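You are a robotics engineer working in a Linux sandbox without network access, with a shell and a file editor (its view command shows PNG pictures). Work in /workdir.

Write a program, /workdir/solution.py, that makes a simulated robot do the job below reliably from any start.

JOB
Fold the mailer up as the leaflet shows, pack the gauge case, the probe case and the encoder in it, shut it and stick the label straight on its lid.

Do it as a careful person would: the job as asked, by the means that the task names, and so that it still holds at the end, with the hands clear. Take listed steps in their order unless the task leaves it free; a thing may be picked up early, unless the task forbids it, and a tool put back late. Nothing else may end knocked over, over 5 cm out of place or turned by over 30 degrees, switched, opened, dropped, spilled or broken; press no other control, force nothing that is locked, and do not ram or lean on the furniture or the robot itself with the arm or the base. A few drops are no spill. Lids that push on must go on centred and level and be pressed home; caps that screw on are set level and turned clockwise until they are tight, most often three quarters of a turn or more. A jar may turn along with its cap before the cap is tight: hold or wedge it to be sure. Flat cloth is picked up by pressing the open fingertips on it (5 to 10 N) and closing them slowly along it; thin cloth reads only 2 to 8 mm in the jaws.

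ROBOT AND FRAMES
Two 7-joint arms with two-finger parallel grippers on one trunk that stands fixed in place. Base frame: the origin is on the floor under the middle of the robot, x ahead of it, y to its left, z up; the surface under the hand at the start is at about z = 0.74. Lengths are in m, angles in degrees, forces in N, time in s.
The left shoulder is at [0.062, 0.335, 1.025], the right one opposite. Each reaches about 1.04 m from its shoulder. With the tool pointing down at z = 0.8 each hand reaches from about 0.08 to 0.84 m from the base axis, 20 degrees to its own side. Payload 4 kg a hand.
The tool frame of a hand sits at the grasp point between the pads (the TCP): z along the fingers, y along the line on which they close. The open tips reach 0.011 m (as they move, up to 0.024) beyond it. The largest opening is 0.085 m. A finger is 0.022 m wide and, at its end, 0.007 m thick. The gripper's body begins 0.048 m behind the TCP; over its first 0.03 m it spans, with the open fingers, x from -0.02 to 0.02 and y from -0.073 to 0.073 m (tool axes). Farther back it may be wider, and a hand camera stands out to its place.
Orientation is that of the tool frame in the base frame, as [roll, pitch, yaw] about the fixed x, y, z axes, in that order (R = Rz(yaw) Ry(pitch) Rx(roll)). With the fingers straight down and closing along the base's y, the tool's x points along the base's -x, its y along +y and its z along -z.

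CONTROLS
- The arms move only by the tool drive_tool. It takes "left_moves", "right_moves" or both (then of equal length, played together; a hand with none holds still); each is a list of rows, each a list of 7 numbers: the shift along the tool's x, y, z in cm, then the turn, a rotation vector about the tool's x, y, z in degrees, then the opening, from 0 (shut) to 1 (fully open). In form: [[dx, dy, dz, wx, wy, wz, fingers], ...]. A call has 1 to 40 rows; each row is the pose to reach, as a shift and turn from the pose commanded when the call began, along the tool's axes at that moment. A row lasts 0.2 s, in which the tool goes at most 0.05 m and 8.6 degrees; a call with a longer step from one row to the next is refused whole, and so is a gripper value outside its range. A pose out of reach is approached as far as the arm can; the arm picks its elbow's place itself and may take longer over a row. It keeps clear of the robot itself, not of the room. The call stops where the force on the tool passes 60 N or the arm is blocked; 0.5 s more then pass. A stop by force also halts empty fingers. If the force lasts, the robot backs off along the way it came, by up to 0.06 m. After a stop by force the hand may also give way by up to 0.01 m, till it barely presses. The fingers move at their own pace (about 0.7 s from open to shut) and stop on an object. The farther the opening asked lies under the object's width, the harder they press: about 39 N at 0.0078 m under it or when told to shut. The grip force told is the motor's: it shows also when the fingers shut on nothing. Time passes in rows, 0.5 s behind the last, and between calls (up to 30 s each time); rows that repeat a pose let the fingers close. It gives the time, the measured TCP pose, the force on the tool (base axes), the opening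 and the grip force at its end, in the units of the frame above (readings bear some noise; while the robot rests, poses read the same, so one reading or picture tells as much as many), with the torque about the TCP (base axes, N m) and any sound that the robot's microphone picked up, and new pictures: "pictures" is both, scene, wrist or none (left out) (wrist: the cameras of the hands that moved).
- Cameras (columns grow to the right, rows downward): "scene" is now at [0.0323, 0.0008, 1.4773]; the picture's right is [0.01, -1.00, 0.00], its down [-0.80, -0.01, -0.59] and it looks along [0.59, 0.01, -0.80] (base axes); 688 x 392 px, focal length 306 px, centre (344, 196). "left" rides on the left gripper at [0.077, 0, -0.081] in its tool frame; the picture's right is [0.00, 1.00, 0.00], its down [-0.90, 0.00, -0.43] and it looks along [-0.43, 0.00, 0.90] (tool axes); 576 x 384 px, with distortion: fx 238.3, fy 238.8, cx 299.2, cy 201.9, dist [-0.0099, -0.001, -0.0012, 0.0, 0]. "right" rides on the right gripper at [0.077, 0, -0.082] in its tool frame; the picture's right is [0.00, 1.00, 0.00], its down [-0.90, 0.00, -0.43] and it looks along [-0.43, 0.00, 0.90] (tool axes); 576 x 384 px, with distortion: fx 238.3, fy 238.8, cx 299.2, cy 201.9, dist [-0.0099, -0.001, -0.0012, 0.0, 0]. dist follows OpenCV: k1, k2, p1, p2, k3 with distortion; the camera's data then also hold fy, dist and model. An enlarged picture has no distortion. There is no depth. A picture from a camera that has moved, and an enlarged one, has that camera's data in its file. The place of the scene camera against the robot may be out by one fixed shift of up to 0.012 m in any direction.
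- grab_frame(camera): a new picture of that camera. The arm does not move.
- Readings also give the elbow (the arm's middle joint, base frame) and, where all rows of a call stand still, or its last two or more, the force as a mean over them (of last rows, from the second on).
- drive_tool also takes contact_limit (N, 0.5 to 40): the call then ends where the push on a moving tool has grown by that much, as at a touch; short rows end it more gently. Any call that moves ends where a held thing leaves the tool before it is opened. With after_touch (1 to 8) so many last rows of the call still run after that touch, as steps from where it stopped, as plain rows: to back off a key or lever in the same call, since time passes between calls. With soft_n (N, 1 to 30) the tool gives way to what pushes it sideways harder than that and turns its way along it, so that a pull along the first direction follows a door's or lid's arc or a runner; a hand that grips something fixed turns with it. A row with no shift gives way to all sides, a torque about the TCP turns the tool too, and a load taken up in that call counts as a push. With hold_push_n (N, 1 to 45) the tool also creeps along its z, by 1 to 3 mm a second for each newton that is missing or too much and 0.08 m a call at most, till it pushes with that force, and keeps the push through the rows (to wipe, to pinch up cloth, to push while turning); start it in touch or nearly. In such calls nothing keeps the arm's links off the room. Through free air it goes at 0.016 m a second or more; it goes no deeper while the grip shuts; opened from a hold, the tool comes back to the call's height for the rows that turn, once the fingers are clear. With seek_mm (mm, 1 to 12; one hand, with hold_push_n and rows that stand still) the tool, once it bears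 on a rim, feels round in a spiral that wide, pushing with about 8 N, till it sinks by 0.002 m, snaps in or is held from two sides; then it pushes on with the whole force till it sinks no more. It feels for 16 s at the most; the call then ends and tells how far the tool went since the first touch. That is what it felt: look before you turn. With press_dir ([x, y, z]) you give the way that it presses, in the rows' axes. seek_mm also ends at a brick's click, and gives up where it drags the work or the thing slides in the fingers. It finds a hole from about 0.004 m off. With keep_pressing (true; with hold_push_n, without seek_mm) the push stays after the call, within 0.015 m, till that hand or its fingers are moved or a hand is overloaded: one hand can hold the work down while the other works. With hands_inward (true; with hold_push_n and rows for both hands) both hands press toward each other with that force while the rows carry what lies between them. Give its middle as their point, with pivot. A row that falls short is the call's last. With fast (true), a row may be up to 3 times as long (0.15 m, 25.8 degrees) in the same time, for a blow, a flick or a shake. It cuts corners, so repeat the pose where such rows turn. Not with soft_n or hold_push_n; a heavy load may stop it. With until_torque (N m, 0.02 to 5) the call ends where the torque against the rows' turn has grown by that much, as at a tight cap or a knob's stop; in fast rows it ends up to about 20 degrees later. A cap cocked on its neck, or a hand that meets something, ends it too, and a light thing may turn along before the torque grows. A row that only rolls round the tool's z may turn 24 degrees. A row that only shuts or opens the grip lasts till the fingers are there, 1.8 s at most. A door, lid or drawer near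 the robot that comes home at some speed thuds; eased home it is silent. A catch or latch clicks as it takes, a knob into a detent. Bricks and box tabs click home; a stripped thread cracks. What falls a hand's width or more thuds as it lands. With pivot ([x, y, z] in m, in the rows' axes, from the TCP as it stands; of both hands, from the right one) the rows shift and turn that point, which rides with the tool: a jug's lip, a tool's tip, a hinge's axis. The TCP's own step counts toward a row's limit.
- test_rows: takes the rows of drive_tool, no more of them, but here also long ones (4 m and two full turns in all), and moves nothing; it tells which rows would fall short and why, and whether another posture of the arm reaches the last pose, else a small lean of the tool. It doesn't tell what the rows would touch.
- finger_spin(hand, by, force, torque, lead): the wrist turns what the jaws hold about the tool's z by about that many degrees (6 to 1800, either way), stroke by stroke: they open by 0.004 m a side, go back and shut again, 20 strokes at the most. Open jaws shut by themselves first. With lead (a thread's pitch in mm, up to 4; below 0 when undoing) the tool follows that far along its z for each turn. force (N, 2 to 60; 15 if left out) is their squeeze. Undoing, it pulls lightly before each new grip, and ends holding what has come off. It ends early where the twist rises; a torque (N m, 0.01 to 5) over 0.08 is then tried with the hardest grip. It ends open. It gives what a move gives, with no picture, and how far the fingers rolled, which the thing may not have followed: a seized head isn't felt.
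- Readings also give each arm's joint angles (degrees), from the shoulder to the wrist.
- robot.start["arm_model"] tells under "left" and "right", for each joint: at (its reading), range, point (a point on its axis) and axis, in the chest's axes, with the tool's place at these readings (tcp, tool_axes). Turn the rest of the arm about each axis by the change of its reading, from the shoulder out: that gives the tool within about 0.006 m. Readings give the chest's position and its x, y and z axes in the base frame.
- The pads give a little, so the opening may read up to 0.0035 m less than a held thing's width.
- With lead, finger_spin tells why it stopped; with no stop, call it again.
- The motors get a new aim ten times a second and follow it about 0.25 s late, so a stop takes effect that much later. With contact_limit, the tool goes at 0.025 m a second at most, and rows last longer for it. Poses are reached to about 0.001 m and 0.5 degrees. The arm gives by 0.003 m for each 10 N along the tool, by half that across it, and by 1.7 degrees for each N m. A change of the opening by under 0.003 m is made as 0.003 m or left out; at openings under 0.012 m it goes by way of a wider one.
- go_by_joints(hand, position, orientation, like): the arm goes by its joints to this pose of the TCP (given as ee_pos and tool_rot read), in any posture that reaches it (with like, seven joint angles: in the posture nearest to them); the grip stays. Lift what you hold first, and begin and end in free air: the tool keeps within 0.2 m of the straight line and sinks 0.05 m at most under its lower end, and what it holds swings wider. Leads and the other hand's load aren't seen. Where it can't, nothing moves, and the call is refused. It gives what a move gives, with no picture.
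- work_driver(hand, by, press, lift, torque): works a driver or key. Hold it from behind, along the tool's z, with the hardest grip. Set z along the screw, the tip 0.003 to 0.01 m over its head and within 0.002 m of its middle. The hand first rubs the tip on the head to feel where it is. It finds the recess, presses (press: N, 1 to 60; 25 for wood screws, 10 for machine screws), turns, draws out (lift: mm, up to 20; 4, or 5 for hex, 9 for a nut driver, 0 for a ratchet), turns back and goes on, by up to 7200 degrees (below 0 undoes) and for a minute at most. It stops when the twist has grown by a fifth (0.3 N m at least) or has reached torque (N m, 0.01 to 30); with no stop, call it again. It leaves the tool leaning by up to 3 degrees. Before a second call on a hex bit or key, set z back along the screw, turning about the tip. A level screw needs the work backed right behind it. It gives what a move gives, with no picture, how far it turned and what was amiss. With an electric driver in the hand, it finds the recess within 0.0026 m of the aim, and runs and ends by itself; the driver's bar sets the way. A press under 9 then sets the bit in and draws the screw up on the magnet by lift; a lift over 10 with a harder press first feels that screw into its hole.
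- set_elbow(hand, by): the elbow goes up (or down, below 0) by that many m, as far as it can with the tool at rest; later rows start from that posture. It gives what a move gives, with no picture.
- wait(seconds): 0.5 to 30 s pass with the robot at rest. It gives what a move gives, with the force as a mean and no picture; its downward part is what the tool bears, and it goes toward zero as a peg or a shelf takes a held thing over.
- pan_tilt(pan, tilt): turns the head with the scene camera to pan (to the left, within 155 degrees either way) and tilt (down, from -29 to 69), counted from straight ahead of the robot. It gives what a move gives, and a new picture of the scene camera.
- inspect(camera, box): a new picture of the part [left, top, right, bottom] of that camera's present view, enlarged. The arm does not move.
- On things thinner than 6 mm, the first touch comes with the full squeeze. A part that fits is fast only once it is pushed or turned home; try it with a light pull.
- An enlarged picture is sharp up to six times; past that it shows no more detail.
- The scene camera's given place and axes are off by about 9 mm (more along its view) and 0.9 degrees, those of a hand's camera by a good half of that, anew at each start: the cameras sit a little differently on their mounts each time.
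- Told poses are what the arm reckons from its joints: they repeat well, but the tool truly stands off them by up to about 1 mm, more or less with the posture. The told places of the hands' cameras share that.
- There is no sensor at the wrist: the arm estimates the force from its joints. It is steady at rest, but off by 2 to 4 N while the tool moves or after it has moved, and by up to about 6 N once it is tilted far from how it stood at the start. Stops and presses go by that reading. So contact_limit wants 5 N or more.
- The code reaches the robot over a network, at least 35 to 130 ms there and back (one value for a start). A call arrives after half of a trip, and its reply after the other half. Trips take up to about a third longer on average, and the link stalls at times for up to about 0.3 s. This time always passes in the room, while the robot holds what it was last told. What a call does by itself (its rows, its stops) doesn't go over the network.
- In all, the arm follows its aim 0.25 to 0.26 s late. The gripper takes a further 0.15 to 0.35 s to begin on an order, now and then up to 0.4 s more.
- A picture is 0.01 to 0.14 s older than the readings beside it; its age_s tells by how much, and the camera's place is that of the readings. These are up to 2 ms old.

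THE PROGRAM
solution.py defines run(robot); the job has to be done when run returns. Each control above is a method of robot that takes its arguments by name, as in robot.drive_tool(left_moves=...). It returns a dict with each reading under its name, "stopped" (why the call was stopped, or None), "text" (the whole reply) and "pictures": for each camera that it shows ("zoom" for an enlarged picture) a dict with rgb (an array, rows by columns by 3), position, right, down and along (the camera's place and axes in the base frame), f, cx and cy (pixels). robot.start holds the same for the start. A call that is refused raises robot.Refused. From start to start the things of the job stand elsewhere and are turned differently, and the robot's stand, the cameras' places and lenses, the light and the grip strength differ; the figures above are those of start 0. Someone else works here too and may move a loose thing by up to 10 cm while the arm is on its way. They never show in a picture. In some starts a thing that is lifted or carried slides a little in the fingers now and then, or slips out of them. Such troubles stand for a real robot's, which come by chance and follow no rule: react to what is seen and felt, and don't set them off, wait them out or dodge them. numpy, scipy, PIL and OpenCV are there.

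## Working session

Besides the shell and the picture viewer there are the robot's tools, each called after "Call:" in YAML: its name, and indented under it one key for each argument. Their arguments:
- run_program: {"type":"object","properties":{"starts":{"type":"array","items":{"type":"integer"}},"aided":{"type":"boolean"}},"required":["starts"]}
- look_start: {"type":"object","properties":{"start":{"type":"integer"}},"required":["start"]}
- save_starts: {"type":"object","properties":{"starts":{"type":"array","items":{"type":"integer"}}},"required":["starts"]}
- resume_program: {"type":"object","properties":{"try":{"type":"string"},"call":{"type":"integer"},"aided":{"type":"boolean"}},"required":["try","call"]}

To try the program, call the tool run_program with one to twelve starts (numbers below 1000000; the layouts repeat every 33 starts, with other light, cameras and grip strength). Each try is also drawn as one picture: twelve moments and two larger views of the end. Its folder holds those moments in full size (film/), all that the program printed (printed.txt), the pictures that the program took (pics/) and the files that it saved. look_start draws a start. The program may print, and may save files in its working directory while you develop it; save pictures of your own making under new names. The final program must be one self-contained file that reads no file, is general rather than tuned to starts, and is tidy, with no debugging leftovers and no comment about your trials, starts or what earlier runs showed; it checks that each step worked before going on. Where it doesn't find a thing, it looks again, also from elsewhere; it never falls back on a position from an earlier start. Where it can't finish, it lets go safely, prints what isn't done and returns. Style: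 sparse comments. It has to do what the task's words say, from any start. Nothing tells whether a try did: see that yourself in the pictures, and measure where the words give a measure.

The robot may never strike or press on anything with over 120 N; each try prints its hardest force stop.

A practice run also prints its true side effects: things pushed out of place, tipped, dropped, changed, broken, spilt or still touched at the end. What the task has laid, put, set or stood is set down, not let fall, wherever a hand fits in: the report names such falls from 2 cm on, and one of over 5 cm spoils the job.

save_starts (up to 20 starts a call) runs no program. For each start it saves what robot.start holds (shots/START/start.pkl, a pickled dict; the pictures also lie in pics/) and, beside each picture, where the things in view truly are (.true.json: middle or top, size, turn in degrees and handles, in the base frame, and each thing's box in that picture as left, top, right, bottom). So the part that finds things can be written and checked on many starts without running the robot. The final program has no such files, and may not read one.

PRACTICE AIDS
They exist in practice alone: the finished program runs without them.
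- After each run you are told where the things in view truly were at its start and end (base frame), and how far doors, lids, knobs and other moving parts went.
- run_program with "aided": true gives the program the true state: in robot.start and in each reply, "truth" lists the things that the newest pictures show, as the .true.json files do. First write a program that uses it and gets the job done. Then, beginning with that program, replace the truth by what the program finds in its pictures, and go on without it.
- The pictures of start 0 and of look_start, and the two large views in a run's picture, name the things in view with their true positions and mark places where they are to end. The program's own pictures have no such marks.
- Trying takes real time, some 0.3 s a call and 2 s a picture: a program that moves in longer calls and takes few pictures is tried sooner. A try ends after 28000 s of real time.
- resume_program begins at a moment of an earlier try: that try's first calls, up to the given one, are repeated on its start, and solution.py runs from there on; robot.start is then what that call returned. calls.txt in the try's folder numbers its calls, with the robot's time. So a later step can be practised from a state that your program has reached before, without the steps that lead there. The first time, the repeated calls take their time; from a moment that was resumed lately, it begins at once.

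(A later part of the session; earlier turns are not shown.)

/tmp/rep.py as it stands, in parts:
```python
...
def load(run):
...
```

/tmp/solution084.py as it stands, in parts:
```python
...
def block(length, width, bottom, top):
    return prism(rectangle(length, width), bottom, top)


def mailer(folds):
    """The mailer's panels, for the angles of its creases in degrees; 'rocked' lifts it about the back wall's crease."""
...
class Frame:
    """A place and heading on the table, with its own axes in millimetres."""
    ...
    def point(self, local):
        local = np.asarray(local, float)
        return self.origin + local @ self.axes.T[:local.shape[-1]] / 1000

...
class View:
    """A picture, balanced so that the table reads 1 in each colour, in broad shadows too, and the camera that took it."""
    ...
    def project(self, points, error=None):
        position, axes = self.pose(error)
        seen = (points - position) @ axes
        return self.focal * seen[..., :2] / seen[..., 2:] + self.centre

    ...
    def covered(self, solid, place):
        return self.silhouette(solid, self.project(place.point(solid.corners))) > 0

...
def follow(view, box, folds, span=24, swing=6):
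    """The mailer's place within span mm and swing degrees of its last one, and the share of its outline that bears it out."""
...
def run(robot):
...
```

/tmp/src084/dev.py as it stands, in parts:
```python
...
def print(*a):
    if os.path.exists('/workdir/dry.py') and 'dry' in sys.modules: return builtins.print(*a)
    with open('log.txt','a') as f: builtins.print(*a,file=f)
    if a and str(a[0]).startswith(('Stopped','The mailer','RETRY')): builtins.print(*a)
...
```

```bash
cd /workdir; cat src/f_pack.py; ls runs/085_start240/pics | tail -40; tail -40 runs/085_start240/calls.txt | cut -c1-160
```

```text
class Packer:
    """Puts the things into the mailer with the left hand."""

    LEAN, LOW = 15, 28
    ROOM = [(0, -150), (-215, -150), (-215, 600), (0, 600)]

    def __init__(self, rig, eyes, arranger):
        self.rig, self.eyes, self.arranger = rig, eyes, arranger

    @property
    def box(self):
        return self.eyes.box

    @property
    def gate(self):
        """The place beside the mailer from which things are lifted into it."""
        return self.box.moved(-255, 0, 0)

    def holding(self, frame, gap, at=(0, 0, 0), turned=np.eye(3)):
        """The pose that holds a thing which lies along the frame's Y, with the middle of its underside here."""
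        return frame.tip(at + turned @ (0, 0, 7), turned @ lean(0, -self.LEAN, -Y), gap)

    def gripping(self, thing, *where):
        return shifted(self.holding(where[0], thing.width, *where[1:]), grip=(thing.width - 8) / 85)

    def grasp(self, thing, frame):
        return [self.holding(frame, thing.width + 28, at) for at in ((0, -12, 45), (0, 0, 0))]

    def carry(self, thing, frame):
        """The way, low over the table, to the gate."""
        twist = wrap(frame.yaw - self.gate.yaw - 70) + 70
        frames = [Frame(*frame.toward(self.gate, t).origin[:2], frame.yaw - t * twist) for t in np.linspace(0, 1, 5)]
        return [self.gripping(thing, frame, (0, 0, self.LOW)) for frame in frames]

    def entry(self, thing, ahead=0):
        """The way in under the tuck flap and down to its place, for a thing that lies this far ahead in the jaws."""
        rests = 3.5 + thing.width / 2 * abs(sin(thing.tilt))
        keys = [(-200, -40, 100, 4, 0), (-110, -52, 112, 8, 0), (0, -50, 112, 12, 0), (0, -8, 98, 12, 0), (0, 0, 72, 12, 0),
                (thing.slot * 0.3, 2, 45, 6, 0.6), (thing.slot * 0.9, 3, rests + 14, 0, 1), (thing.slot, 3, rests, 0, 1)]
        return [self.gripping(thing, self.box, (x, y - ahead, z), turn(Y, tilt * thing.tilt) @ turn(X, pitch))
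                for x, y, z, pitch, tilt in keys]

    def choose_end(self, thing, places, bearable):
        """The frame in which to take a thing, or None if it has to be slid to a better place first."""
        place, cover, chain = places[thing], self.arranger.cover, self.rig.chain['left']
        others = cover([other.outline(places[other]) for other in places if other is not thing])
        if ((cover([place.point(rectangle(40, thing.width + 60))]) & others).any()
                or (cover([thing.outline(place)]) & cover([self.box.point(self.ROOM)])).any()):
            return None
        frames = [Frame(*place.origin[:2], place.yaw + turned) for turned in (-90, 90)]
        paths = [[*self.grasp(thing, frame), *self.carry(thing, frame), *self.entry(thing)] for frame in frames]
        free_up_to = max(0.50, place.origin[1] + 0.085)
        costs = [chain.best(self.rig.from_rest('left', path, 0.90))[0] if self.rig.leftmost(path) < free_up_to else np.inf
                 for path in paths]
        TRACE(self.rig, 'left', np.round(costs, 1))  # dev
        return frames[np.argmin(costs)] if min(costs) < bearable else None

    def held(self, thing):
        return abs(self.rig.gap('left') - thing.width) < 4

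    def take(self, thing, frame):
        """Bring a thing to the gate; returns how far ahead it lies in the jaws, or None if it isn't held well."""
        rig, (above, around), way = self.rig, self.grasp(thing, frame), self.carry(thing, frame)
        rig.approach('left', [above, around, *way, *self.entry(thing)], 0.90)
        if not rig.go('left', around, step=0.015, contact_limit=14):
            rig.go('left', self.gripping(thing, frame), dwell=4)
            TRACE(rig, 'left', f"gap {rig.gap('left')}")  # dev
            if self.held(thing):
                rig.go('left', *way, step=0.02)
            if self.held(thing):
                expected = self.gate.moved(0, 0, 90)
                seen = self.eyes.carried(thing, expected, self.LOW) or expected
                print('  carried', rig.gap('left'), off(self.gate, seen), SHARES[-1:], inframe(self.gate, thing.name))  # dev
                if expected.near(seen, 12, 8):
                    return self.gate.local(seen.origin)[1]
                rig.go('left', self.gripping(thing, self.gate), step=0.01, contact_limit=8)
        rig.grip('left', min(1.0, max(thing.width + 28, rig.gap('left') + 10) / 85), 3)
        return None

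    def stow(self, thing, ahead):
        rig, way, loose = self.rig, self.entry(thing, ahead), (thing.width + 7) / 85
        rig.go('left', *way[:-2], step=0.025)
        rig.go('left', *way[-2:], step=0.012, contact_limit=14)
        print('   stow', np.round(rig.force('left')), tipnow(rig, self.box, 'left'), rig.gap('left'))  # dev
        rig.grip('left', loose, 3)
        rig.go('left', shifted(way[-2], 0.004 * Z, loose), step=0.008)
        rig.go('left', *(shifted(pose, grip=loose) for pose in way[-3::-1]), step=0.025)

    def pack(self):
        self.rig.stand_clear()
        for number, thing in enumerate(THINGS):
            self.eyes.track()
            before = self.eyes.contents()
            for bearable in (2.5, 3, 4, 5, 5, 8, 8):
                places = self.eyes.things(THINGS[number:])
                print('  thing', tof(thing.name) and off(tof(thing.name), places[thing], 180), places[thing].origin[:2].round(3))  # dev
                frame = self.choose_end(thing, places, bearable)
                if frame is None:
                    self.arranger.slide(self.arranger.way_out(thing, places, [], [self.box.point(self.ROOM)], 0.62, 35)[1])
                elif (ahead := self.take(thing, frame)) is not None:
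                    self.stow(thing, ahead)
                self.rig.stand_clear('left')
                if self.eyes.contents() > before + 9:
                    print('  packed', round(before), round(self.eyes.contents()), inframe(self.box, thing.name))  # dev
                    break
            else:
                raise Failed(f'the {thing.name} could not be packed')
        self.eyes.track()
345_zoom.json
345_zoom.png
346_zoom.json
346_zoom.png
347_zoom.json
347_zoom.png
352_left.json
352_left.png
353_zoom.json
353_zoom.png
361_zoom.json
361_zoom.png
362_zoom.json
362_zoom.png
363_zoom.json
363_zoom.png
364_zoom.json
364_zoom.png
369_left.json
369_left.png
370_zoom.json
370_zoom.png
378_zoom.json
378_zoom.png
379_zoom.json
379_zoom.png
380_zoom.json
380_zoom.png
384_left.json
384_left.png
385_zoom.json
385_zoom.png
390_left.json
390_left.png
391_zoom.json
391_zoom.png
396_left.json
396_left.png
397_zoom.json
397_zoom.png
319 757.4 s drive_tool
320 759.5 s drive_tool
321 766.0 s drive_tool
322 766.1 s grab_frame
323 766.2 s inspect
324 770.8 s drive_tool
325 773.6 s drive_tool
326 775.2 s drive_tool
327 776.3 s drive_tool
328 780.3 s drive_tool
329 784.0 s drive_tool
330 784.0 s inspect
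331 784.2 s inspect
332 784.4 s inspect
333 787.0 s drive_tool
334 798.1 s go_by_joints
335 799.9 s drive_tool
336 799.9 s grab_frame
337 800.1 s inspect
338 803.7 s drive_tool
339 806.0 s drive_tool
340 808.8 s go_by_joints
341 809.9 s drive_tool
342 810.0 s grab_frame
343 810.1 s inspect
344 813.6 s drive_tool
345 815.8 s drive_tool
346 818.6 s go_by_joints
347 820.4 s drive_tool
348 820.4 s grab_frame
349 820.6 s inspect
350 824.0 s drive_tool
351 824.8 s drive_tool
352 826.4 s drive_tool
353 830.9 s drive_tool
354 831.7 s drive_tool
355 833.6 s drive_tool
356 838.2 s drive_tool
357 839.8 s drive_tool
358 841.5 s drive_tool
```

View /workdir/runs/085_start240/film.png

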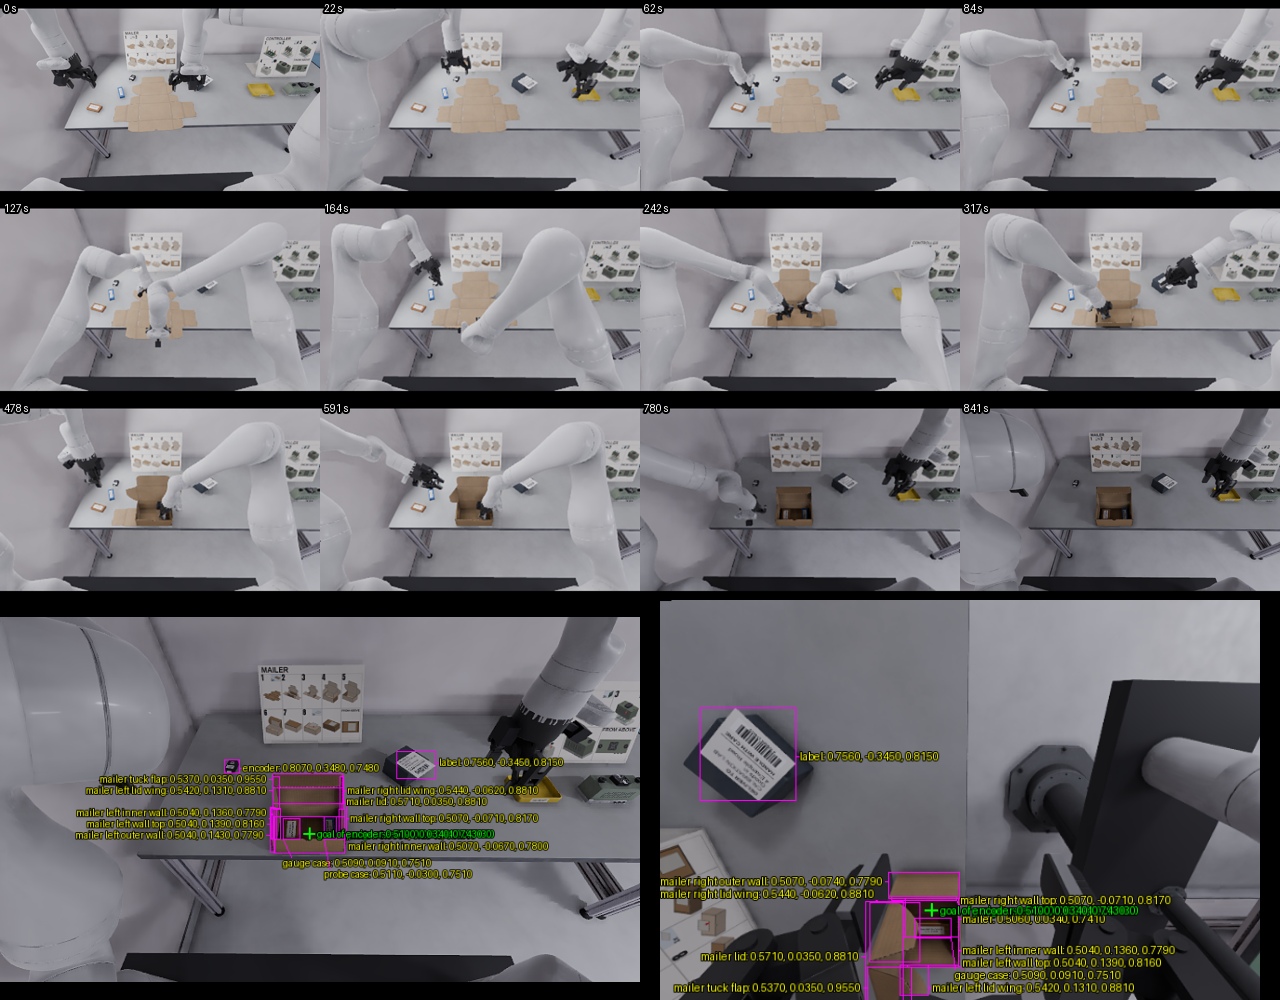

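```bash
cd /workdir; cat src/c_eyes.py; ls runs/085_start240/pics | grep png | tail -32 | tr '\n' ' '
```

```text
def best_of(options, enough):
    """Of (place, share) pairs, the place that is best borne out, if that is enough."""
    place, share = max(options, key=lambda option: option[1], default=(None, 0))
    SHARES.append(round(float(share), 2))  # dev
    return place if share >= enough else None


def find_blank(view, enough=0.5):
    mask = view.colour['brown'] > 1
    places = [Frame(*middle, yaw).moved(0, -75, 0) for _, middle in view.patches(mask, 0, 700, 3000) for yaw in range(0, 360, 3)]
    return best_of([settle(view, BLANK, match(view, mask, BLANK, places, 56), 'brown')], enough) if places else None


def find_thing(view, thing, allowed):
    options, area = [], thing.length * thing.width / 100
    for hull, middle in view.patches((view.colour[thing.colour] > 1) & allowed, thing.HEIGHT / 2, 0.5 * area, 2.4 * area):
        place = match(view, view.filled([hull]), thing.solid(), [Frame(*middle, yaw) for yaw in range(0, 180, 5)], 12)
        options.append(settle(view, thing.solid(), place, thing.colour))
    return best_of(options, 0.45)


def find_label(view):
    """The label on its feeder: a white square in a dark patch, toward whose middle its top points."""
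    options = []
    for feeder, behind in view.patches((view.colour['dark'] > 1) & (view.colour['brown'] < 0.7), 45, 110, 420):
        for hull, middle in view.patches((view.colour['white'] > 1) & (view.filled([feeder]) > 0), 75, 55, 125):
            yaw = heading(behind - middle) - 90
            place = match(view, view.filled([hull]), LABEL, [Frame(*middle, yaw + turned) for turned in range(-45, 45, 3)], 16)
            options.append(settle(view, LABEL, place, 'white'))
    return best_of(options, 0.45)


def find_edge(view):
    """The x of the table's front edge, where its light top gives way to its dark face."""
    xs, ys = np.arange(0.56, 0.20, -0.002), np.arange(-0.3, 0.35, 0.004)
    light = np.median(sample(view.light, view.project(np.stack(np.broadcast_arrays(xs[:, None], ys, TABLE), -1)), 1), 1)
    drop = light[:-3] - light[3:]
    first = np.flatnonzero(drop > max(0.15, 0.7 * drop.max()))
    return xs[first[0] + 2] if len(first) else None


def follow(view, box, folds, span=24, swing=6):
    """The mailer's place within span mm and swing degrees of its last one, and the share of its outline that bears it out."""
    loose = [crease for crease, angle in folds.items() if angle % 90]
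    places = [box.moved(0, 0, turned) for turned in range(-swing, swing + 1, 2)]
    place = match(view, view.colour['brown'] > 1, mailer(folds), places, span)

    def model(numbers):
        solid = mailer({**folds, **{crease: folds[crease] + more for crease, more in zip(loose, numbers[3:])}})
        return solid, [view.project(place.moved(*numbers[:3]).point(solid.corners))]

    numbers, share = adjust(model, (6, 6, 2, *[5] * len(loose)), [view], 'brown')
    FITTED.clear(); FITTED.update({crease: round(folds[crease] + more) for crease, more in zip(loose, numbers[3:])})  # dev
    return place.moved(*numbers[:3]), share


def area(xs, ys, zs=(0,)):
    return np.array([(x, y, TABLE + z) for z in zs for x, y in zip(np.repeat(xs, 2), (*ys, *ys[::-1]))])


class Eyes:
    """The cameras, and what is known of the mailer: its place (box) and the angles of its creases (folds)."""

    SPREAD = {'scene': [14] * 3 + [1.0] * 3, 'left': [5, 5, 9] + [0.5] * 3, 'right': [5, 5, 9] + [0.5] * 3}

    def __init__(self, rig):
        self.rig = rig
        self.errors = {camera: np.zeros(6) for camera in self.SPREAD}
        self.scene = View(rig.call('pan_tilt', pan=0, tilt=50)['pictures']['scene'], self.errors['scene'])
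        self.box, self.folds, self.edge = None, {}, None

    def view(self, camera, region):
        """An enlarged picture that takes in these points."""
        whole = self.scene
        if camera != 'scene':
            whole = View(self.rig.call('grab_frame', camera=camera)['pictures'][camera], self.errors[camera])
        pixels = np.clip(whole.project(region), 0, whole.shape[::-1]).astype(int)
        reply = self.rig.call('inspect', camera=camera, box=[*pixels.min(0).tolist(), *pixels.max(0).tolist()])
        SAVE(self, camera, reply)  # dev
        return View(reply['pictures']['zoom'], self.errors[camera])

    def hover(self, hand, spot, yaw, height=270):
        """Hold a hand's camera over a spot, on the side of it that yaw names."""
        pose = Frame(*spot[:2], yaw).tip((80, 0, height), lean(0, 0, X), 85)
        self.rig.approach(hand, [self.rig.chain[hand].within_reach(pose)], 1.02)

    def search(self, name, find, region):
        """Look for something with the scene camera, and failing that with a hand's from several places."""
        middle = region.mean(0)
        hand = max(self.rig.free_hands(), key=lambda hand: self.rig.chain[hand].side * middle[1])
        for shift in (None, None, (0, 0), (-0.1, 0), (0.1, 0)):
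            if shift is not None:
                self.hover(hand, np.clip(middle[:2] + shift, -0.3, [0.75, 0.3]), 180, 310)
            found = find(self.view('scene' if shift is None else hand, region))
            if shift or found is None:
                self.rig.stand_clear()
            if found is not None:
                return found
        raise Failed(f'the {name} was not found')

    def calibrate(self):
        """Find how each camera sits on its mount, from views of the flat blank."""
        for _ in range(3):
            self.blank(0.1)
            region = self.box.point(1.15 * BLANK.corners[1])
            views = [('scene', self.view('scene', region))]
            for side, hand in HAND.items():
                for x, y, yaw in ((-0.03, 0.1, 180), (-0.05, -0.03, 90), (-0.1, 0.1, 0)):
                    self.hover(hand, self.box.point((0, 75))[:2] + (x, -side * y), side * yaw)
                    views.append((hand, self.view(hand, region)))
                self.rig.stand_clear(hand)
            if self.reconcile(views) > 0.7:
                self.edge = self.search('edge of the table', find_edge, area((0.2, 0.56), (-0.3, 0.35)))
                return
        raise Failed('the cameras could not be matched to each other')

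    def reconcile(self, views):
        """Fit the cameras' errors so that all views show the blank in one place; returns how well they then do."""
        found = [(camera, view, find_blank(view, 0.1)) for camera, view in views]
        found = [(camera, view, place) for camera, view, place in found if place]
        if len(found) < len(views) - 1 or found[0][0] != 'scene':
            return 0
        spread = np.array([30, 30, 3, *np.ravel(list(self.SPREAD.values()))])

        def model(numbers):
            errors = dict(zip(self.SPREAD, numbers[3:].reshape(3, 6)))
            corners = self.box.moved(*numbers[:3]).point(BLANK.corners)
            return BLANK, [view.project(corners, errors[camera]) for camera, view, _ in found]

        seen = np.array([view.project(place.point(BLANK.corners)) for _, view, place in found])
        rough = least_squares(lambda numbers: np.append((model(numbers)[1] - seen) / 10, numbers / spread), 0 * spread).x
        numbers, share = adjust(model, spread, [view for _, view, _ in found], 'brown', start=rough)
        for camera, error in zip(self.SPREAD, numbers[3:].reshape(3, 6)):
            self.errors[camera][:] = error
        TRACE(self.rig, 'cal', (round(share, 2), numbers.round(1).tolist()))  # dev
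        return share

    def note(self, box, folds):
        self.box, self.folds = box, folds
        self.rig.obstacles = cKDTree(box.point(mailer(folds).points()))
        CHECK(self)  # dev
        return box

    def blank(self, enough=0.5):
        return self.note(self.search('blank', lambda view: find_blank(view, enough), area((0.25, 0.95), (-0.45, 0.45))), {})

    def label(self):
        return self.search('label', find_label, area((self.edge, self.edge + 0.5), (-0.7, -0.15), (0, 0.08)))

    def label_closely(self):
        rough = self.label()
        self.hover('right', rough.origin, 180)
        return find_label(self.view('right', rough.moved(0, 20, 0).point(block(190, 190, 0, 80).corners.reshape(-1, 3)))) or rough

    def things(self, things):
        region, places = area((self.edge + 0.005, self.edge + 0.56), (-0.05, 0.65)), {}

        def find(view):
            taken = cv2.dilate(view.covered(mailer(self.folds), self.box).astype(np.uint8), np.ones((7, 7)))
            for thing in things:
                places[thing] = places.get(thing) or find_thing(view, thing, view.filled([view.project(region)]) > taken)
            return places if all(places.values()) else None

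        return self.search(' or '.join(thing.name for thing in things), find, region)

    def carried(self, thing, place, height):
        """The place of a thing that the left hand carries at about this place and height, if its outline shows."""
        view = self.view('left', place.point(block(thing.length + 100, thing.width + 120, 0, height).corners[1]))
        return best_of([settle(view, thing.solid(height), place, thing.colour)], 0.5)

    def contents(self):
        """How many cm2 inside the open mailer show something other than card."""
        view, inside = self.view('scene', self.box.point(mailer(self.folds).corners[1] * 1.3)), block(200, 124, 0, 17)
        relative = view.saturation / np.median(view.saturation[view.covered(mailer(self.folds), self.box)])
        return 280 * (np.abs(relative - 1) > 0.6)[view.covered(inside, self.box)].mean()

    def lid_angle(self):
        """How far the lid is down, seen from the side by the left hand."""
        self.rig.approach('left', [self.box.tip((-107, 0, 208), lean(-35, 0, -X))], 0.98)
        view = self.view('left', self.box.point(block(330, 230, 0, 160).corners.reshape(-1, 3)))
        box, _ = follow(view, self.box, self.folds)
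        SHARES.append((round(_, 2), off(self.box, box), [int(view.evidence(mailer({**self.folds, 'lid': angle}), box)) for angle in (90, 82, 70, 50)]))  # dev
        return max((90, 82, 70, 50), key=lambda angle: view.evidence(mailer({**self.folds, 'lid': angle}), box))

    def label_on_lid(self, place, slope=0):
        """The place of the label, seen by the left hand; with a slope, only its far edge lies on the lid."""
        length = 200 / 3 if slope else 100
        solid = Solid([Panel(np.array([0, 50, 76.0]), turn(X, -slope) @ -Y, X, 0 * Z).slab(mirrored((0, 50), (length, 50)))])
        for viewpoint in ((0, 20, 175), (-25, 35, 195)):
            self.rig.approach('left', [place.tip(viewpoint, lean(-22, 0, -X))], 0.95)
            view = self.view('left', place.point(block(260, 260, 76, 76).corners[1]))
            box, share = follow(view, self.box, self.folds)
            if share > 0.6 and not box.near(self.box, 5.5, 2):
                self.note(box, self.folds)
            rough = match(view, view.colour['plain'] > 1, solid, [place.moved(0, 0, turned) for turned in range(-16, 17, 4)], 16)
            if found := best_of([settle(view, solid, rough, 'plain')], 0.35):
                return found
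        return None

    def track(self, *outcomes):
        """Find the mailer again; returns whether its creases look as in one of these outcomes rather than as they were."""
        states = [*({**self.folds, **outcome} for outcome in outcomes), self.folds]
        corners = np.vstack([mailer(folds).corners[1] for folds in states])

        def around(margin):
            return self.box.point(np.vstack([corners + margin * (X + Y), corners - margin * (X + Y)]))

        def find(view, *scope):
            for number, folds in enumerate(states):
                box, share = follow(view, self.box, folds, *scope)
                evidence = [view.evidence(mailer(state), box) for state in states[number:]]
                SHARES[:] = [(number, round(float(share), 2), *(int(evidence[0] - e) for e in evidence[1:]))]  # dev
                if evidence[0] > max(evidence) - 200:
                    return (box, folds) if share > 0.34 else None

        self.note(*find(self.view('scene', around(35))) or self.search('mailer', lambda view: find(view, 120, 50), around(130)))
        return self.folds is not states[-1]
SHARES = []; FITTED = {}  # dev
207_zoom.png 234_zoom.png 244_zoom.png 253_zoom.png 282_zoom.png 291_zoom.png 300_zoom.png 310_zoom.png 318_zoom.png 325_zoom.png 333_zoom.png 340_zoom.png 345_zoom.png 346_zoom.png 347_zoom.png 352_left.png 353_zoom.png 361_zoom.png 362_zoom.png 363_zoom.png 364_zoom.png 369_left.png 370_zoom.png 378_zoom.png 379_zoom.png 380_zoom.png 384_left.png 385_zoom.png 390_left.png 391_zoom.png 396_left.png 397_zoom.png 
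```

```bash
cd /workdir; cat src/c_view.py
```

```text
class View:
    """A picture, balanced so that the table reads 1 in each colour, in broad shadows too, and the camera that took it."""

    def __init__(self, picture, error):
        self.position, self.error = np.array(picture['position']), error
        self.axes = np.column_stack([picture[axis] for axis in ('right', 'down', 'along')])
        self.focal, self.centre = picture['f'], np.array([picture['cx'], picture['cy']])
        rgb = cv2.GaussianBlur(picture['rgb'].astype(np.float32), (0, 0), 0.8)
        self.shape, light = rgb.shape[:2], rgb.mean(2)
        bright = rgb[light > 0.65 * np.percentile(light, 90)]
        grey = bright[np.argsort(bright[:, 0] - bright[:, 2])[len(bright) // 10:len(bright) * 4 // 10]]
        rgb /= np.median(grey, 0)
        self.light = rgb.mean(2)
        rgb /= np.clip(cv2.blur(cv2.morphologyEx(self.light, cv2.MORPH_CLOSE, np.ones((71, 71))), (9, 9)), 0.4, 1)[..., None]
        light, warm = rgb.mean(2), rgb[..., 0] - rgb[..., 2]
        card = min(0.11, 0.48 * np.median(np.append(warm[warm > 0.08], 0.2)))
        self.colour = {'brown': warm / card, 'blue': -warm / 0.18, 'black': (1 - light - 2 * np.abs(warm)) / 0.42,
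                       'dark': (1 - self.light) / 0.35, 'white': self.light / 0.75, 'plain': 2 - warm / card}
        self.saturation = warm / np.maximum(light, 0.05)

    def pose(self, error=None):
        error = self.error if error is None else error
        return self.position + self.axes @ error[:3] / 1000, self.axes @ Rotation.from_rotvec(error[3:], degrees=True).as_matrix()

    def project(self, points, error=None):
        position, axes = self.pose(error)
        seen = (points - position) @ axes
        return self.focal * seen[..., :2] / seen[..., 2:] + self.centre

    def on_level(self, pixels, height):
        """The points that these pixels show at a height over the table, in mm."""
        position, axes = self.pose()
        rays = (pixels - self.centre) / self.focal @ axes.T[:2] + axes[:, 2]
        return position + rays * (TABLE + height / 1000 - position[2]) / rays[..., 2:]

    def patches(self, mask, height, least, most):
        """The convex hulls of a mask's patches whose area at that height lies between these numbers of cm2."""
        mask = cv2.morphologyEx(mask.astype(np.uint8), cv2.MORPH_CLOSE, np.ones((3, 3)))
        for contour in cv2.findContours(mask, cv2.RETR_EXTERNAL, cv2.CHAIN_APPROX_SIMPLE)[0]:
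            hull = cv2.convexHull(contour)[:, 0]
            moments = cv2.moments(self.on_level(hull, height)[:, :2].astype(np.float32))
            if least < 1e4 * moments['m00'] < most:
                yield hull, np.array([moments['m10'], moments['m01']]) / moments['m00']

    def filled(self, polygons):
        mask = np.zeros(self.shape, np.uint8)
        for polygon in polygons:
            cv2.fillPoly(mask, [np.round(16 * polygon).astype(np.int32)], 1, shift=4)
        return mask

    def silhouette(self, solid, pixels):
        sides = np.stack([*pixels, *pixels[::-1, solid.following]], 1)
        return self.filled([*sides, *(face[ring] for face in pixels for ring in solid.rings)])

    def covered(self, solid, place):
        return self.silhouette(solid, self.project(place.point(solid.corners))) > 0

    def evidence(self, solid, place):
        """How much the picture speaks for card in this shape."""
        return np.where(self.colour['brown'] > 1, 1, -0.5)[self.covered(solid, place)].sum()


def sample(image, pixels, outside=np.nan):
    flat = pixels.reshape(-1, pixels.shape[-2], 2).astype(np.float32)
    return cv2.remap(image, flat, None, cv2.INTER_LINEAR, borderValue=outside).reshape(pixels.shape[:-1])


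class Outline:
    """Points along a solid's silhouette in a picture, and their outward normals."""

    def __init__(self, view, solid, pixels, spacing=5):
        run = (pixels[:, solid.following] - pixels).mean(0)
        length = np.linalg.norm(run, axis=1)
        counts = (np.minimum(length, 1000) // spacing).astype(int)
        start = np.tile(np.repeat(np.arange(len(counts)), counts), 2)
        part = np.tile(np.concatenate([(np.arange(count) + 0.5) / count for count in counts if count]), 2)[:, None]
        normal = run[start, ::-1] * [1, -1] / (length[start] * np.repeat([1, -1], len(start) // 2))[:, None]
        points = pixels[:, start] * (1 - part) + pixels[:, solid.following[start]] * part
        face = (points * normal).sum(2).argmax(0)
        beyond = points[face, np.arange(len(face)), None] + normal[:, None] * np.array([[2], [5]])
        keep = sample(view.silhouette(solid, pixels).astype(np.float32), beyond).max(1) < 0.3
        self.face, self.start, self.end = face[keep], start[keep], solid.following[start[keep]]
        self.part, self.normal = part[keep], normal[keep]

    def along(self, corners):
        return corners[self.face, self.start] * (1 - self.part) + corners[self.face, self.end] * self.part

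    def offsets(self, pixels, colour, reach):
        """How far outward of each point the colour ends, or nan where it doesn't within reach."""
        steps = np.arange(-reach - 2, reach + 2.1, 0.25)
        profile = sample(colour, self.along(pixels)[:, None] + steps[:, None] * self.normal[:, None])
        inside, outside = profile[:, :-16], profile[:, 16:]
        ends = (inside > 0.9) & (outside < 0.9) & (inside - outside > 0.4)
        drop = np.nan_to_num(profile[:, 4:-12] - profile[:, 12:-4]) * ends
        best = drop.argmax(1)
        return np.where((best > 0) & (best < drop.shape[1] - 1), steps[8 + best], np.nan)


def match(view, mask, solid, places, span):
    """Of these places, shifted by up to span mm, the one where the solid's outline lies nearest to the mask's."""
    border = cv2.morphologyEx(mask.astype(np.uint8), cv2.MORPH_GRADIENT, np.ones((3, 3)))
    distance = cv2.distanceTransform(1 - border, cv2.DIST_L2, 3)
    shifts = np.array([(x, y, 0) for x in np.linspace(-span, span, 17) for y in np.linspace(-span, span, 17)]) / 1000
    found = []
    for place in places:
        corners = place.point(solid.corners)
        points = Outline(view, solid, view.project(corners)).along(corners)
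        if len(points):
            points = points[::1 + len(points) // 120]
            costs = np.minimum(sample(distance, view.project(points + shifts[:, None]), 8), 8).mean(1)
            costs += np.linalg.norm(shifts, axis=1)
            found.append((costs.min(), Frame(*(place.origin + shifts[costs.argmin()])[:2], place.yaw)))
    return min(found, key=lambda option: option[0])[1] if found else places[0]


def adjust(model, spread, views, colour, start=0):
    """Fit numbers with this spread, which the model turns into a solid and its corners in each view, to the colour's edges.

    Returns them, and the share of the outline that lies on an edge.
    """
    numbers, spread = start + np.zeros(len(spread)), np.array(spread, float)
    for reach in (10, 6, 4, 3, 3):
        solid, pixels = model(numbers)
        nudged = [model(numbers + nudge)[1] for nudge in 0.01 * np.eye(len(spread))]
        slopes, offsets = [], []
        for number, view in enumerate(views):
            outline = Outline(view, solid, pixels[number])
            offsets.append(outline.offsets(pixels[number], view.colour[colour], reach))
            slopes.append([100 * (outline.along(other[number] - pixels[number]) * outline.normal).sum(1) for other in nudged])
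        slopes, offsets = np.hstack(slopes).T, np.hstack(offsets)
        seen, step = np.isfinite(offsets), np.zeros(len(spread))
        slopes, offsets = slopes[seen], offsets[seen]
        for _ in range(8):
            weighted = slopes.T / (4 + 4 * ((slopes @ step - offsets) / (0.25 * reach)) ** 2)
            step = np.linalg.solve(weighted @ slopes + np.diag(spread ** -2), weighted @ offsets - numbers / spread ** 2)
        numbers = numbers + step
    return numbers, (np.abs(slopes @ step - offsets) < 1.5).sum() / max(len(seen), 1)


def settle(view, solid, place, colour):
    """The place fitted to the picture, and the share of the outline that bears it out."""
    def model(numbers):
        return solid, [view.project(place.moved(*numbers).point(solid.corners))]

    numbers, share = adjust(model, (15, 15, 10), [view], colour)
    return place.moved(*numbers), share
```

```bash
cd /workdir; python3 - <<'E'
import cv2, numpy as np
names=['333','340','345','346','347','361','362','363','364','378','379','380']
ims=[]
for n in names:
    im=cv2.imread(f'runs/085_start240/pics/{n}_zoom.png'); s=min(320/im.shape[1],300/im.shape[0]); im=cv2.resize(im,None,fx=s,fy=s,interpolation=cv2.INTER_AREA)
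    c=np.zeros((300,320,3),np.uint8); c[:im.shape[0],:im.shape[1]]=im; cv2.putText(c,n,(3,18),0,.6,(0,0,255),2); ims.append(c)
cv2.imwrite('/tmp/m.png',np.vstack([np.hstack(ims[i:i+4]) for i in (0,4,8)]))
E
```

```text
(no output)
```

View /tmp/m.png

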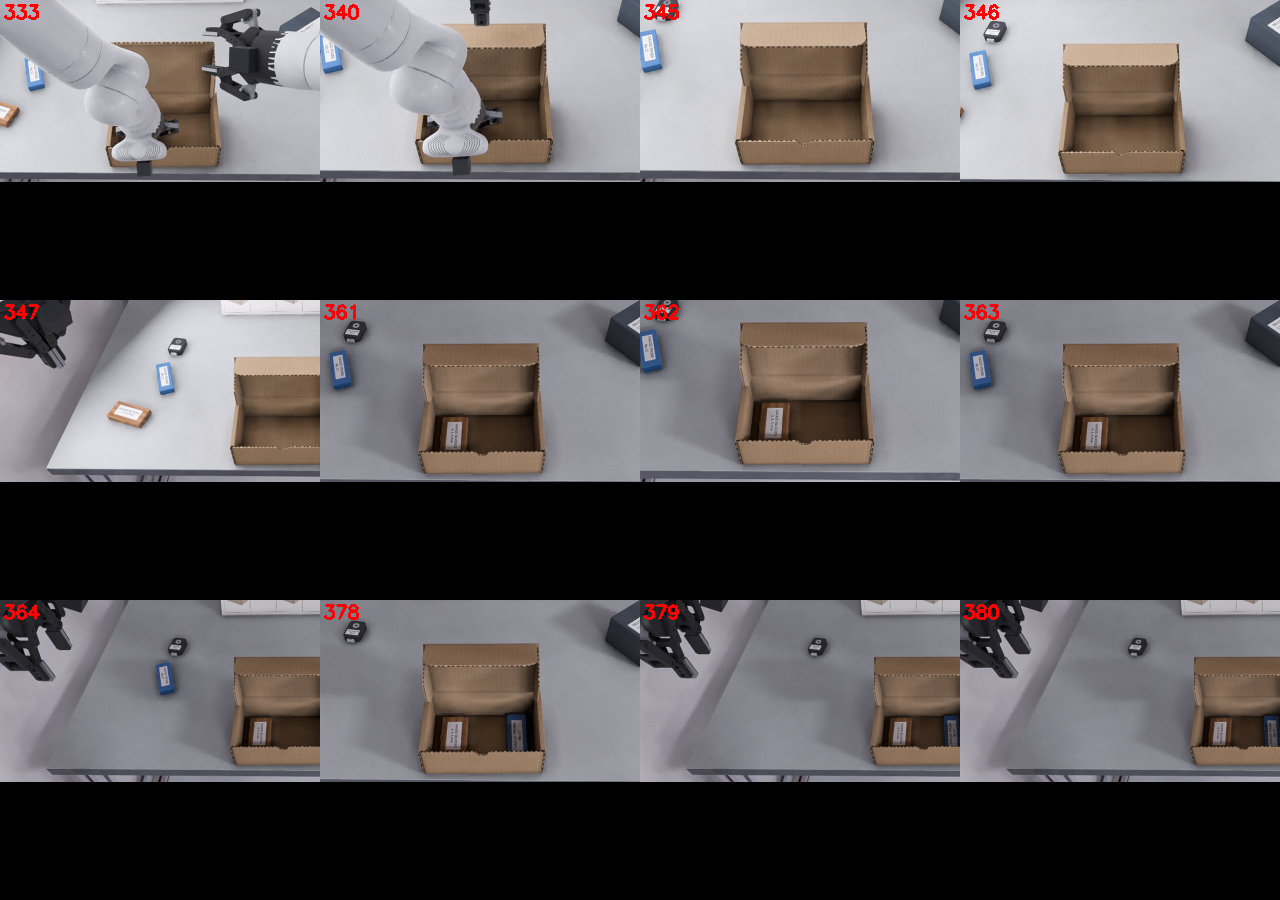

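```bash
cd /workdir; cat /tmp/rep.py; cat /tmp/rep2.py; cat /tmp/inside.py; cat src/c_model.py | sed -n 1,200p; cat runs/085_start240/pics/378_zoom.json; ls runs/085_start240; ls runs | tail -70 | tr '\n' ' '
```

```text
import cv2,glob,json,sys,numpy as np,importlib.util,types,os
spec=importlib.util.spec_from_file_location('s',os.environ.get('SOL','/workdir/solution.py')); S=importlib.util.module_from_spec(spec); spec.loader.exec_module(S)
cv2.setNumThreads(1)
def load(run):
    P={}
    for f in sorted(glob.glob(f'/workdir/runs/{run}/pics/*_zoom.json')):
        j=json.load(open(f)); n=int(f[-13:-10]); j['rgb']=cv2.imread(f[:-4]+'png')[...,::-1].copy()
        j['cam']='scene' if j['position'][2]>1.4 else 'left' if os.path.exists(f[:-13]+f'{n-1:03d}_left.png') else 'right'
        P[n]=j
    E=S.Eyes.__new__(S.Eyes); E.errors={c:np.zeros(6) for c in E.SPREAD}; E.rig=None
    V=lambda n:S.View(P[n],E.errors[P[n]['cam']]); N=list(P)
    E.box=S.find_blank(V(N[0]),.1); E.reconcile([(P[n]['cam'],V(n)) for n in N[1:8]])
    return P,E,V
SHUT={'front':90,'back':90,'lid':90,'tuck':90,**{f'{s} {k}':90 for s in('left','right') for k in('outer','ridge','inner','wing','front ear','back ear')}}
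def off(B,f): return np.r_[B.local(f.origin)[:2],S.wrap(f.yaw-B.yaw)].round(1).tolist()
def lab(view,place,slope):
    length=200/3 if slope else 100
    solid=S.Solid([S.Panel(np.array([0,50,76.0]),S.turn(S.X,-slope)@-S.Y,S.X,0*S.Z).slab(S.mirrored((0,50),(length,50)))])
    rough=S.match(view,view.colour['plain']>1,solid,[place.moved(0,0,t) for t in range(-16,17,4)],16)
    return S.settle(view,solid,rough,'plain')
if __name__=='__main__':
    P,E,V=load('082_start211'); print({k:v.round(1).tolist() for k,v in E.errors.items()})
    T=S.Frame(.4695,.029,-88.6)
    for n in(407,411,470,473,429):
        b,sh=S.follow(V(n),T,SHUT); print(n,P[n]['cam'],off(T,b),round(sh,2))
    for n,sl in((429,18),(433,18),(473,0),(470,0)):
        f,sh=lab(V(n),T.moved(20,0,0),sl); print(n,off(T,f),round(sh,2))
import sys; sys.path.insert(0,'/tmp'); from rep import *
for run in sys.argv[1:]:
    P,E,V=load(run); sc=[n for n in P if P[n]['cam']=='scene']; B=S.follow(V(sc[-1]),S.Frame(.47,.04,-90),SHUT,60,10)[0]; B=S.follow(V(sc[-1]),B,SHUT)[0]
    b0=S.follow(V(sc[-4]),B,SHUT)[0]; out=[run[-3:],'shut',off(B,b0)]
    for n in [n for n in P if P[n]['cam']=='left' and sc[-2]<n<sc[-1]]:
        b,sh=S.follow(V(n),b0,SHUT); f,s2=lab(V(n),b0.moved(20,0,0),18); out+=['| box',off(B,b),round(sh,2),'lab',off(B.moved(20,0,0),f)]
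    n=max(P); f,s2=lab(V(n),B.moved(20,0,0),0); b,sh=S.follow(V(n),B,SHUT); out+=['| end',off(B,b),off(B.moved(20,0,0),f)]
    print(*out,flush=True)
import cv2,glob,json,sys,numpy as np
ims=[]
for d in sorted(sum((glob.glob(f'/workdir/runs/{r}_start*') for r in sys.argv[1:]),[])):
    Z=[f for f in sorted(glob.glob(d+'/pics/*_zoom.json')) if json.load(open(f))['position'][2]>1.4]
    im=cv2.imread(Z[-5][:-4]+'png'); im=cv2.resize(im,(300,260),interpolation=cv2.INTER_AREA)
    cv2.putText(im,d.split('start')[-1],(4,18),0,.6,(0,0,255),2); ims.append(im)
while len(ims)%4: ims.append(ims[0]*0)
cv2.imwrite('/tmp/m.png',np.vstack([np.hstack(ims[i:i+4]) for i in range(0,len(ims),4)]))


class Panel:
    """A flap of the mailer: a point on its crease, and unit vectors outward, along the crease and to its inner face."""

    def __init__(self, origin, out, side, normal):
        self.origin, self.out, self.side, self.normal = origin, out, side, normal

    def at(self, out, side=0.0, normal=0.0):
        return self.origin + out * self.out + side * self.side + normal * self.normal

    def next(self, length, fold):
        return Panel(self.at(length), self.out * cos(fold) + self.normal * sin(fold), self.side,
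                     self.normal * cos(fold) - self.out * sin(fold))

    def beside(self, width, fold):
        return Panel(self.origin, self.side, self.out, self.normal).next(width, fold)

    def behind(self, out, side, axes):
        """Where the shut fingertips are when they touch the outer face there."""
        return self.at(out, side, -1.5 - np.abs(self.normal @ axes[:, :2]) @ [11, 7.5])

    def slab(self, shape):
        """The corners of the panel's two faces."""
        shape = np.array(shape, float)
        return np.array([self.at(shape[:, :1], shape[:, 1:], face) for face in (-1.5, 1.5)])


def wall(end, fold, side=1):
    """The front (-1) or back (1) wall."""
    return Panel(1.5 * Z, end * Y, side * X, Z).next(66.4, fold)


def ear(end, side, wall_fold, fold):
    return wall(end, wall_fold, side).beside(104.9, fold)


def lid(fold, side=1, wall_fold=90):
    return wall(1, wall_fold, side).next(75, fold)


def side_wall(side, fold):
    return Panel(1.5 * Z, side * X, Y, Z).next(108.4, fold)


def mirrored(*half):
    return [*half, *((out, -side) for out, side in half[::-1])]


def rectangle(length, width):
    return mirrored((-length / 2, width / 2), (length / 2, width / 2))


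class Solid:
    """Slabs, as the corners of their two faces."""

    def __init__(self, slabs):
        self.corners = np.concatenate(slabs, 1)
        self.rings = np.split(np.arange(self.corners.shape[1]), np.cumsum([slab.shape[1] for slab in slabs])[:-1])
        self.following = np.concatenate([np.roll(ring, -1) for ring in self.rings])

    def outlines(self):
        return [self.corners[1, ring] for ring in self.rings]

    def points(self):
        """Points spread over the slabs."""
        rims = [np.linspace(outline, np.roll(outline, -1, 0), 12).reshape(-1, 3) for outline in self.outlines()]
        return np.vstack([np.linspace(rim, rim.mean(0), 5).reshape(-1, 3) for rim in rims])


def prism(outline, bottom, top):
    return Solid([np.array([[(*corner, z) for corner in outline] for z in (bottom, top)])])


def block(length, width, bottom, top):
    return prism(rectangle(length, width), bottom, top)


def mailer(folds):
    """The mailer's panels, for the angles of its creases in degrees; 'rocked' lifts it about the back wall's crease."""
    folds = defaultdict(float, folds)
    top = lid(folds['lid'], 1, folds['back'])
    slabs = [Panel(1.5 * Z, Y, X, Z).slab(rectangle(132.8, 216.8)),
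             wall(-1, folds['front']).slab([(63.5, 0), *mirrored((67, -8), (74.7, -11.5), (74.7, -104.9), (0, -104.9))]),
             wall(1, folds['back']).slab(mirrored((0, 104.9), (75, 104.9))),
             top.slab(mirrored((0, 97), (129.8, 97))),
             top.next(129.8, folds['tuck']).slab(mirrored((0, 92.2), (48, 92.2), (62.5, 86), (68.2, 72)))]
    for side, name in HAND.items():
        outer = side_wall(side, folds[name + ' outer'])
        ridge = outer.next(75, folds[name + ' ridge'])
        slabs += [outer.slab(mirrored((0, 67.5), (75, 67.5))),
                  ridge.slab(mirrored((0, 63.6), (6.7, 63.6))),
                  ridge.next(6.7, folds[name + ' inner']).slab(mirrored((0, 63.6), (72.2, 60.6))),
                  lid(folds['lid'], side, folds['back']).beside(97, folds[name + ' wing']).slab(
                      [(0, 1.5), (21.2, 8.4), (31.5, 15.5), (49.6, 34.4), (65, 56.6), (65, 100), (0, 122)])]
        slabs += [ear(end, side, folds[place], folds[f'{name} {place} ear']).slab(
            [(0, 2), (56, 2), (61.2, 7), (61.2, 56.2), (37.5, 69.7), (0, 73)]) for end, place in ENDS.items()]
    solid, crease = Solid(slabs), wall(1, 0).origin
    solid.corners = (solid.corners - crease) @ turn(X, folds['rocked']) + crease
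    return solid


class Frame:
    """A place and heading on the table, with its own axes in millimetres."""

    def __init__(self, x, y, yaw):
        self.origin, self.yaw, self.axes = np.array([x, y, TABLE]), yaw, turn(Z, yaw)

    def point(self, local):
        local = np.asarray(local, float)
        return self.origin + local @ self.axes.T[:local.shape[-1]] / 1000

    def local(self, point):
        return 1000 * (np.asarray(point) - self.origin) @ self.axes

    def tip(self, local, axes, gap=0.0):
        """The tool pose that has the point between the fingertips there."""
        return self.point(local - tip_reach(gap) * axes[:, 2]), self.axes @ axes, gap / 85

    def toward(self, other, part):
        return Frame(*(self.origin + part * (other.origin - self.origin))[:2], self.yaw + part * wrap(other.yaw - self.yaw))

    def moved(self, x, y, yaw):
        return Frame(*self.point((x, y))[:2], self.yaw + yaw)

    def near(self, other, millimetres, degrees, period=360):
        return np.linalg.norm(self.local(other.origin)) < millimetres and abs(wrap(other.yaw - self.yaw, period)) < degrees


class Thing:
    """One of the three things to pack: its colour and size, and its place and tilt in the mailer."""

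    HEIGHT = 17.0

    def __init__(self, name, colour, length, width, corner, slot, tilt):
        self.name, self.colour, self.slot, self.tilt = name, colour, slot, tilt
        self.length, self.width, self.corner = length, width, corner

    def solid(self, bottom=0):
        """The shape that it shows, with its rounded edges."""
        x, y, cut = self.length / 2 - 1, self.width / 2 - 0.6, self.corner
        return prism(mirrored((-x, y - cut), (cut - x, y), (x - cut, y), (x, y - cut)), bottom, bottom + self.HEIGHT - 1.3)

    def outline(self, place, margin=0):
        return place.point(rectangle(self.length + 2 * margin, self.width + 2 * margin))


THINGS = (Thing('gauge case', 'brown', 90, 50, 1.5, slot=-58, tilt=20),
          Thing('probe case', 'blue', 100, 36, 1.5, slot=66, tilt=-20),
          Thing('encoder', 'black', 60, 40, 5, slot=7, tilt=0))
BLANK = mailer({})
LABEL = block(100, 100, 75, 75)
{"position": [0.037, 0.0001, 1.483], "right": [0.0009, -1.0, 0.0], "down": [-0.7656, -0.0007, -0.6433], "along": [0.6433, 0.0006, -0.7656], "f": 955.2, "cx": 390.5, "cy": 186.0, "age_s": 0.042}calls.txt
film
film.png
pics
printed.txt
solution.py
074_start21 074_start22 074_start23 075_start26 075_start27 075_start28 075_start29 075_start30 075_start31 075_start32 076_start28 077_start28 079_start28 079_start35 079_start50 079_start51 079_start53 079_start57 080_start28 080_start59 080_start60 080_start61 080_start62 080_start63 081_start100 081_start101 081_start102 081_start103 081_start104 081_start105 081_start106 081_start107 081_start108 081_start109 081_start110 082_start210 082_start211 082_start212 082_start213 082_start214 082_start215 082_start216 082_start217 082_start218 082_start219 082_start220 083_start211 083_start214 084_start221 084_start222 084_start223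 084_start224 084_start225 084_start226 084_start227 084_start228 084_start229 084_start230 084_start231 085_start232 085_start233 085_start234 085_start235 085_start236 085_start237 085_start238 085_start239 085_start240 085_start241 085_start242 
```

```bash
cd /workdir; nproc; cat > /tmp/cont.py <<'E'
import sys; sys.path.insert(0,'/tmp'); from rep import *
import pickle
from multiprocessing import Pool
OPEN={**SHUT,'lid':1.5,'tuck':73}
def one(run):
    try:
        P,E,V=load(run); sc=[n for n in P if P[n]['cam']=='scene']
        n0=sc[-5] if '240' not in run else 378
        if run[:3]<'083': n0=sc[-5]
        B=S.follow(V(n0),S.Frame(.46,.05,-90),OPEN,80,10)[0]; B,sh=S.follow(V(n0),B,OPEN)
        out=[]
        pts=B.point(S.mailer(OPEN).corners[1]*1.3)
        for n in sc[-26:]:
            v=V(n); px=v.project(pts); lo,hi=px.min(0),px.max(0); h,w=v.shape
            fit=min(abs(lo[1])+abs(hi[1]-h),abs(lo[0])+abs(hi[0]-w)); mid=np.abs((lo+hi)/2-[w/2,h/2]).max()
            if fit<14 and mid<8: out.append((n,P[n]))
        return run,(B.origin[0],B.origin[1],B.yaw),E.errors['scene'],out,sh
    except Exception as e: return run,None,None,[],repr(e)
if __name__=='__main__':
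    runs=[os.path.basename(d) for r in ('073','075','081','082','084','085') for d in sorted(glob.glob(f'/workdir/runs/{r}_start*'))]
    with Pool(4) as p: R=p.map(one,runs)
    pickle.dump(R,open('/tmp/cont.pkl','wb'))
    for r in R: print(r[0],[n for n,_ in r[3]],r[4] if isinstance(r[4],str) else round(r[4],2))
E
OMP_NUM_THREADS=1 timeout 560 python3 /tmp/cont.py
```

```text
2
073_start20 [] 0.91
073_start21 [] 0.8
073_start22 [] 0.8
073_start23 [] 0.77
073_start24 [] 0.84
073_start25 [] 0.81
075_start26 [] 0.89
075_start27 [] 0.85
075_start28 [] 0.95
075_start29 [] 0.83
075_start30 [] 0.91
075_start31 [] 0.82
075_start32 [] 0.82
081_start100 [] 0.8
081_start101 [] 0.92
081_start102 [] 0.84
081_start103 [] 0.83
081_start104 [] 0.77
081_start105 [] 0.79
081_start106 [] 0.86
081_start107 [] 0.87
081_start108 [] 0.82
081_start109 [] 0.83
081_start110 [] 0.87
082_start210 [] 0.81
082_start211 [] 0.86
082_start212 [] 0.82
082_start213 [] 0.85
082_start214 [] 0.8
082_start215 [] 0.89
082_start216 [] 0.87
082_start217 [] 0.8
082_start218 [] 0.83
082_start219 [] 0.84
082_start220 [] 0.84
084_start221 [] 0.78
084_start222 [] 0.87
084_start223 [] 0.86
084_start224 [] 0.91
084_start225 [] 0.83
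084_start226 [] 0.83
084_start227 [] 0.87
084_start228 [] 0.89
084_start229 [] 0.81
084_start230 [] 0.9
084_start231 [] 0.85
085_start232 [] 0.84
085_start233 [] 0.85
085_start234 [] 0.83
085_start235 [] 0.82
085_start236 [] 0.79
085_start237 [] 0.83
085_start238 [] 0.82
085_start239 [] 0.88
085_start240 [] 0.87
085_start241 [] 0.84
085_start242 [] 0.85
```

```bash
cd /workdir; python3 - <<'E'
import sys; sys.path.insert(0,'/tmp'); from rep import *
import pickle
R={r[0]:r for r in pickle.load(open('/tmp/cont.pkl','rb'))}
OPEN={**SHUT,'lid':1.5,'tuck':73}
r=R['085_start240']; B=S.Frame(*r[1]); print(r[1])
for n in (345,346,361,362,363,378):
    j=json.load(open(f'runs/085_start240/pics/{n}_zoom.json')); j['rgb']=cv2.imread(f'runs/085_start240/pics/{n}_zoom.png')[...,::-1].copy()
    v=S.View(j,r[2]); px=v.project(B.point(S.mailer(OPEN).corners[1]*1.3)); print(n,j['f'],j['cx'],j['cy'],px.min(0).round(),px.max(0).round(),v.shape)
    rel=v.saturation/np.median(v.saturation[v.covered(S.mailer(OPEN),B)]); m=v.covered(S.block(200,124,0,17),B)
    print('    ',280*(np.abs(rel-1)>.6)[m].mean(),280*(rel<.4)[m].mean(),280*(rel>1.6)[m].mean())
E
```

```text
(np.float64(0.5061658287300527), np.float64(0.03326092521355252), np.float64(-89.09922021658413))
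345 1043.7 400.3 148.8 [151. -36.] [552. 377.] (392, 688)
     1.1299693751967714 0.0 1.1299693751967714
346 955.2 390.5 186.0 [162.  17.] [529. 395.] (392, 688)
     1.2656334964654705 0.0 1.2656334964654705
361 955.2 390.5 186.0 [162.  17.] [529. 395.] (392, 688)
     110.72865687873845 16.82436106579663 93.90429581294181
362 1043.7 400.3 148.8 [151. -36.] [552. 377.] (392, 688)
     108.54918572368986 16.46068862875297 92.08849709493688
363 955.2 390.5 186.0 [162.  17.] [529. 395.] (392, 688)
     109.41544317563893 16.748232735182164 92.66721044045677
378 955.2 390.5 186.0 [162.  17.] [529. 395.] (392, 688)
     117.93230016313214 49.35970636215335 68.5725938009788
```

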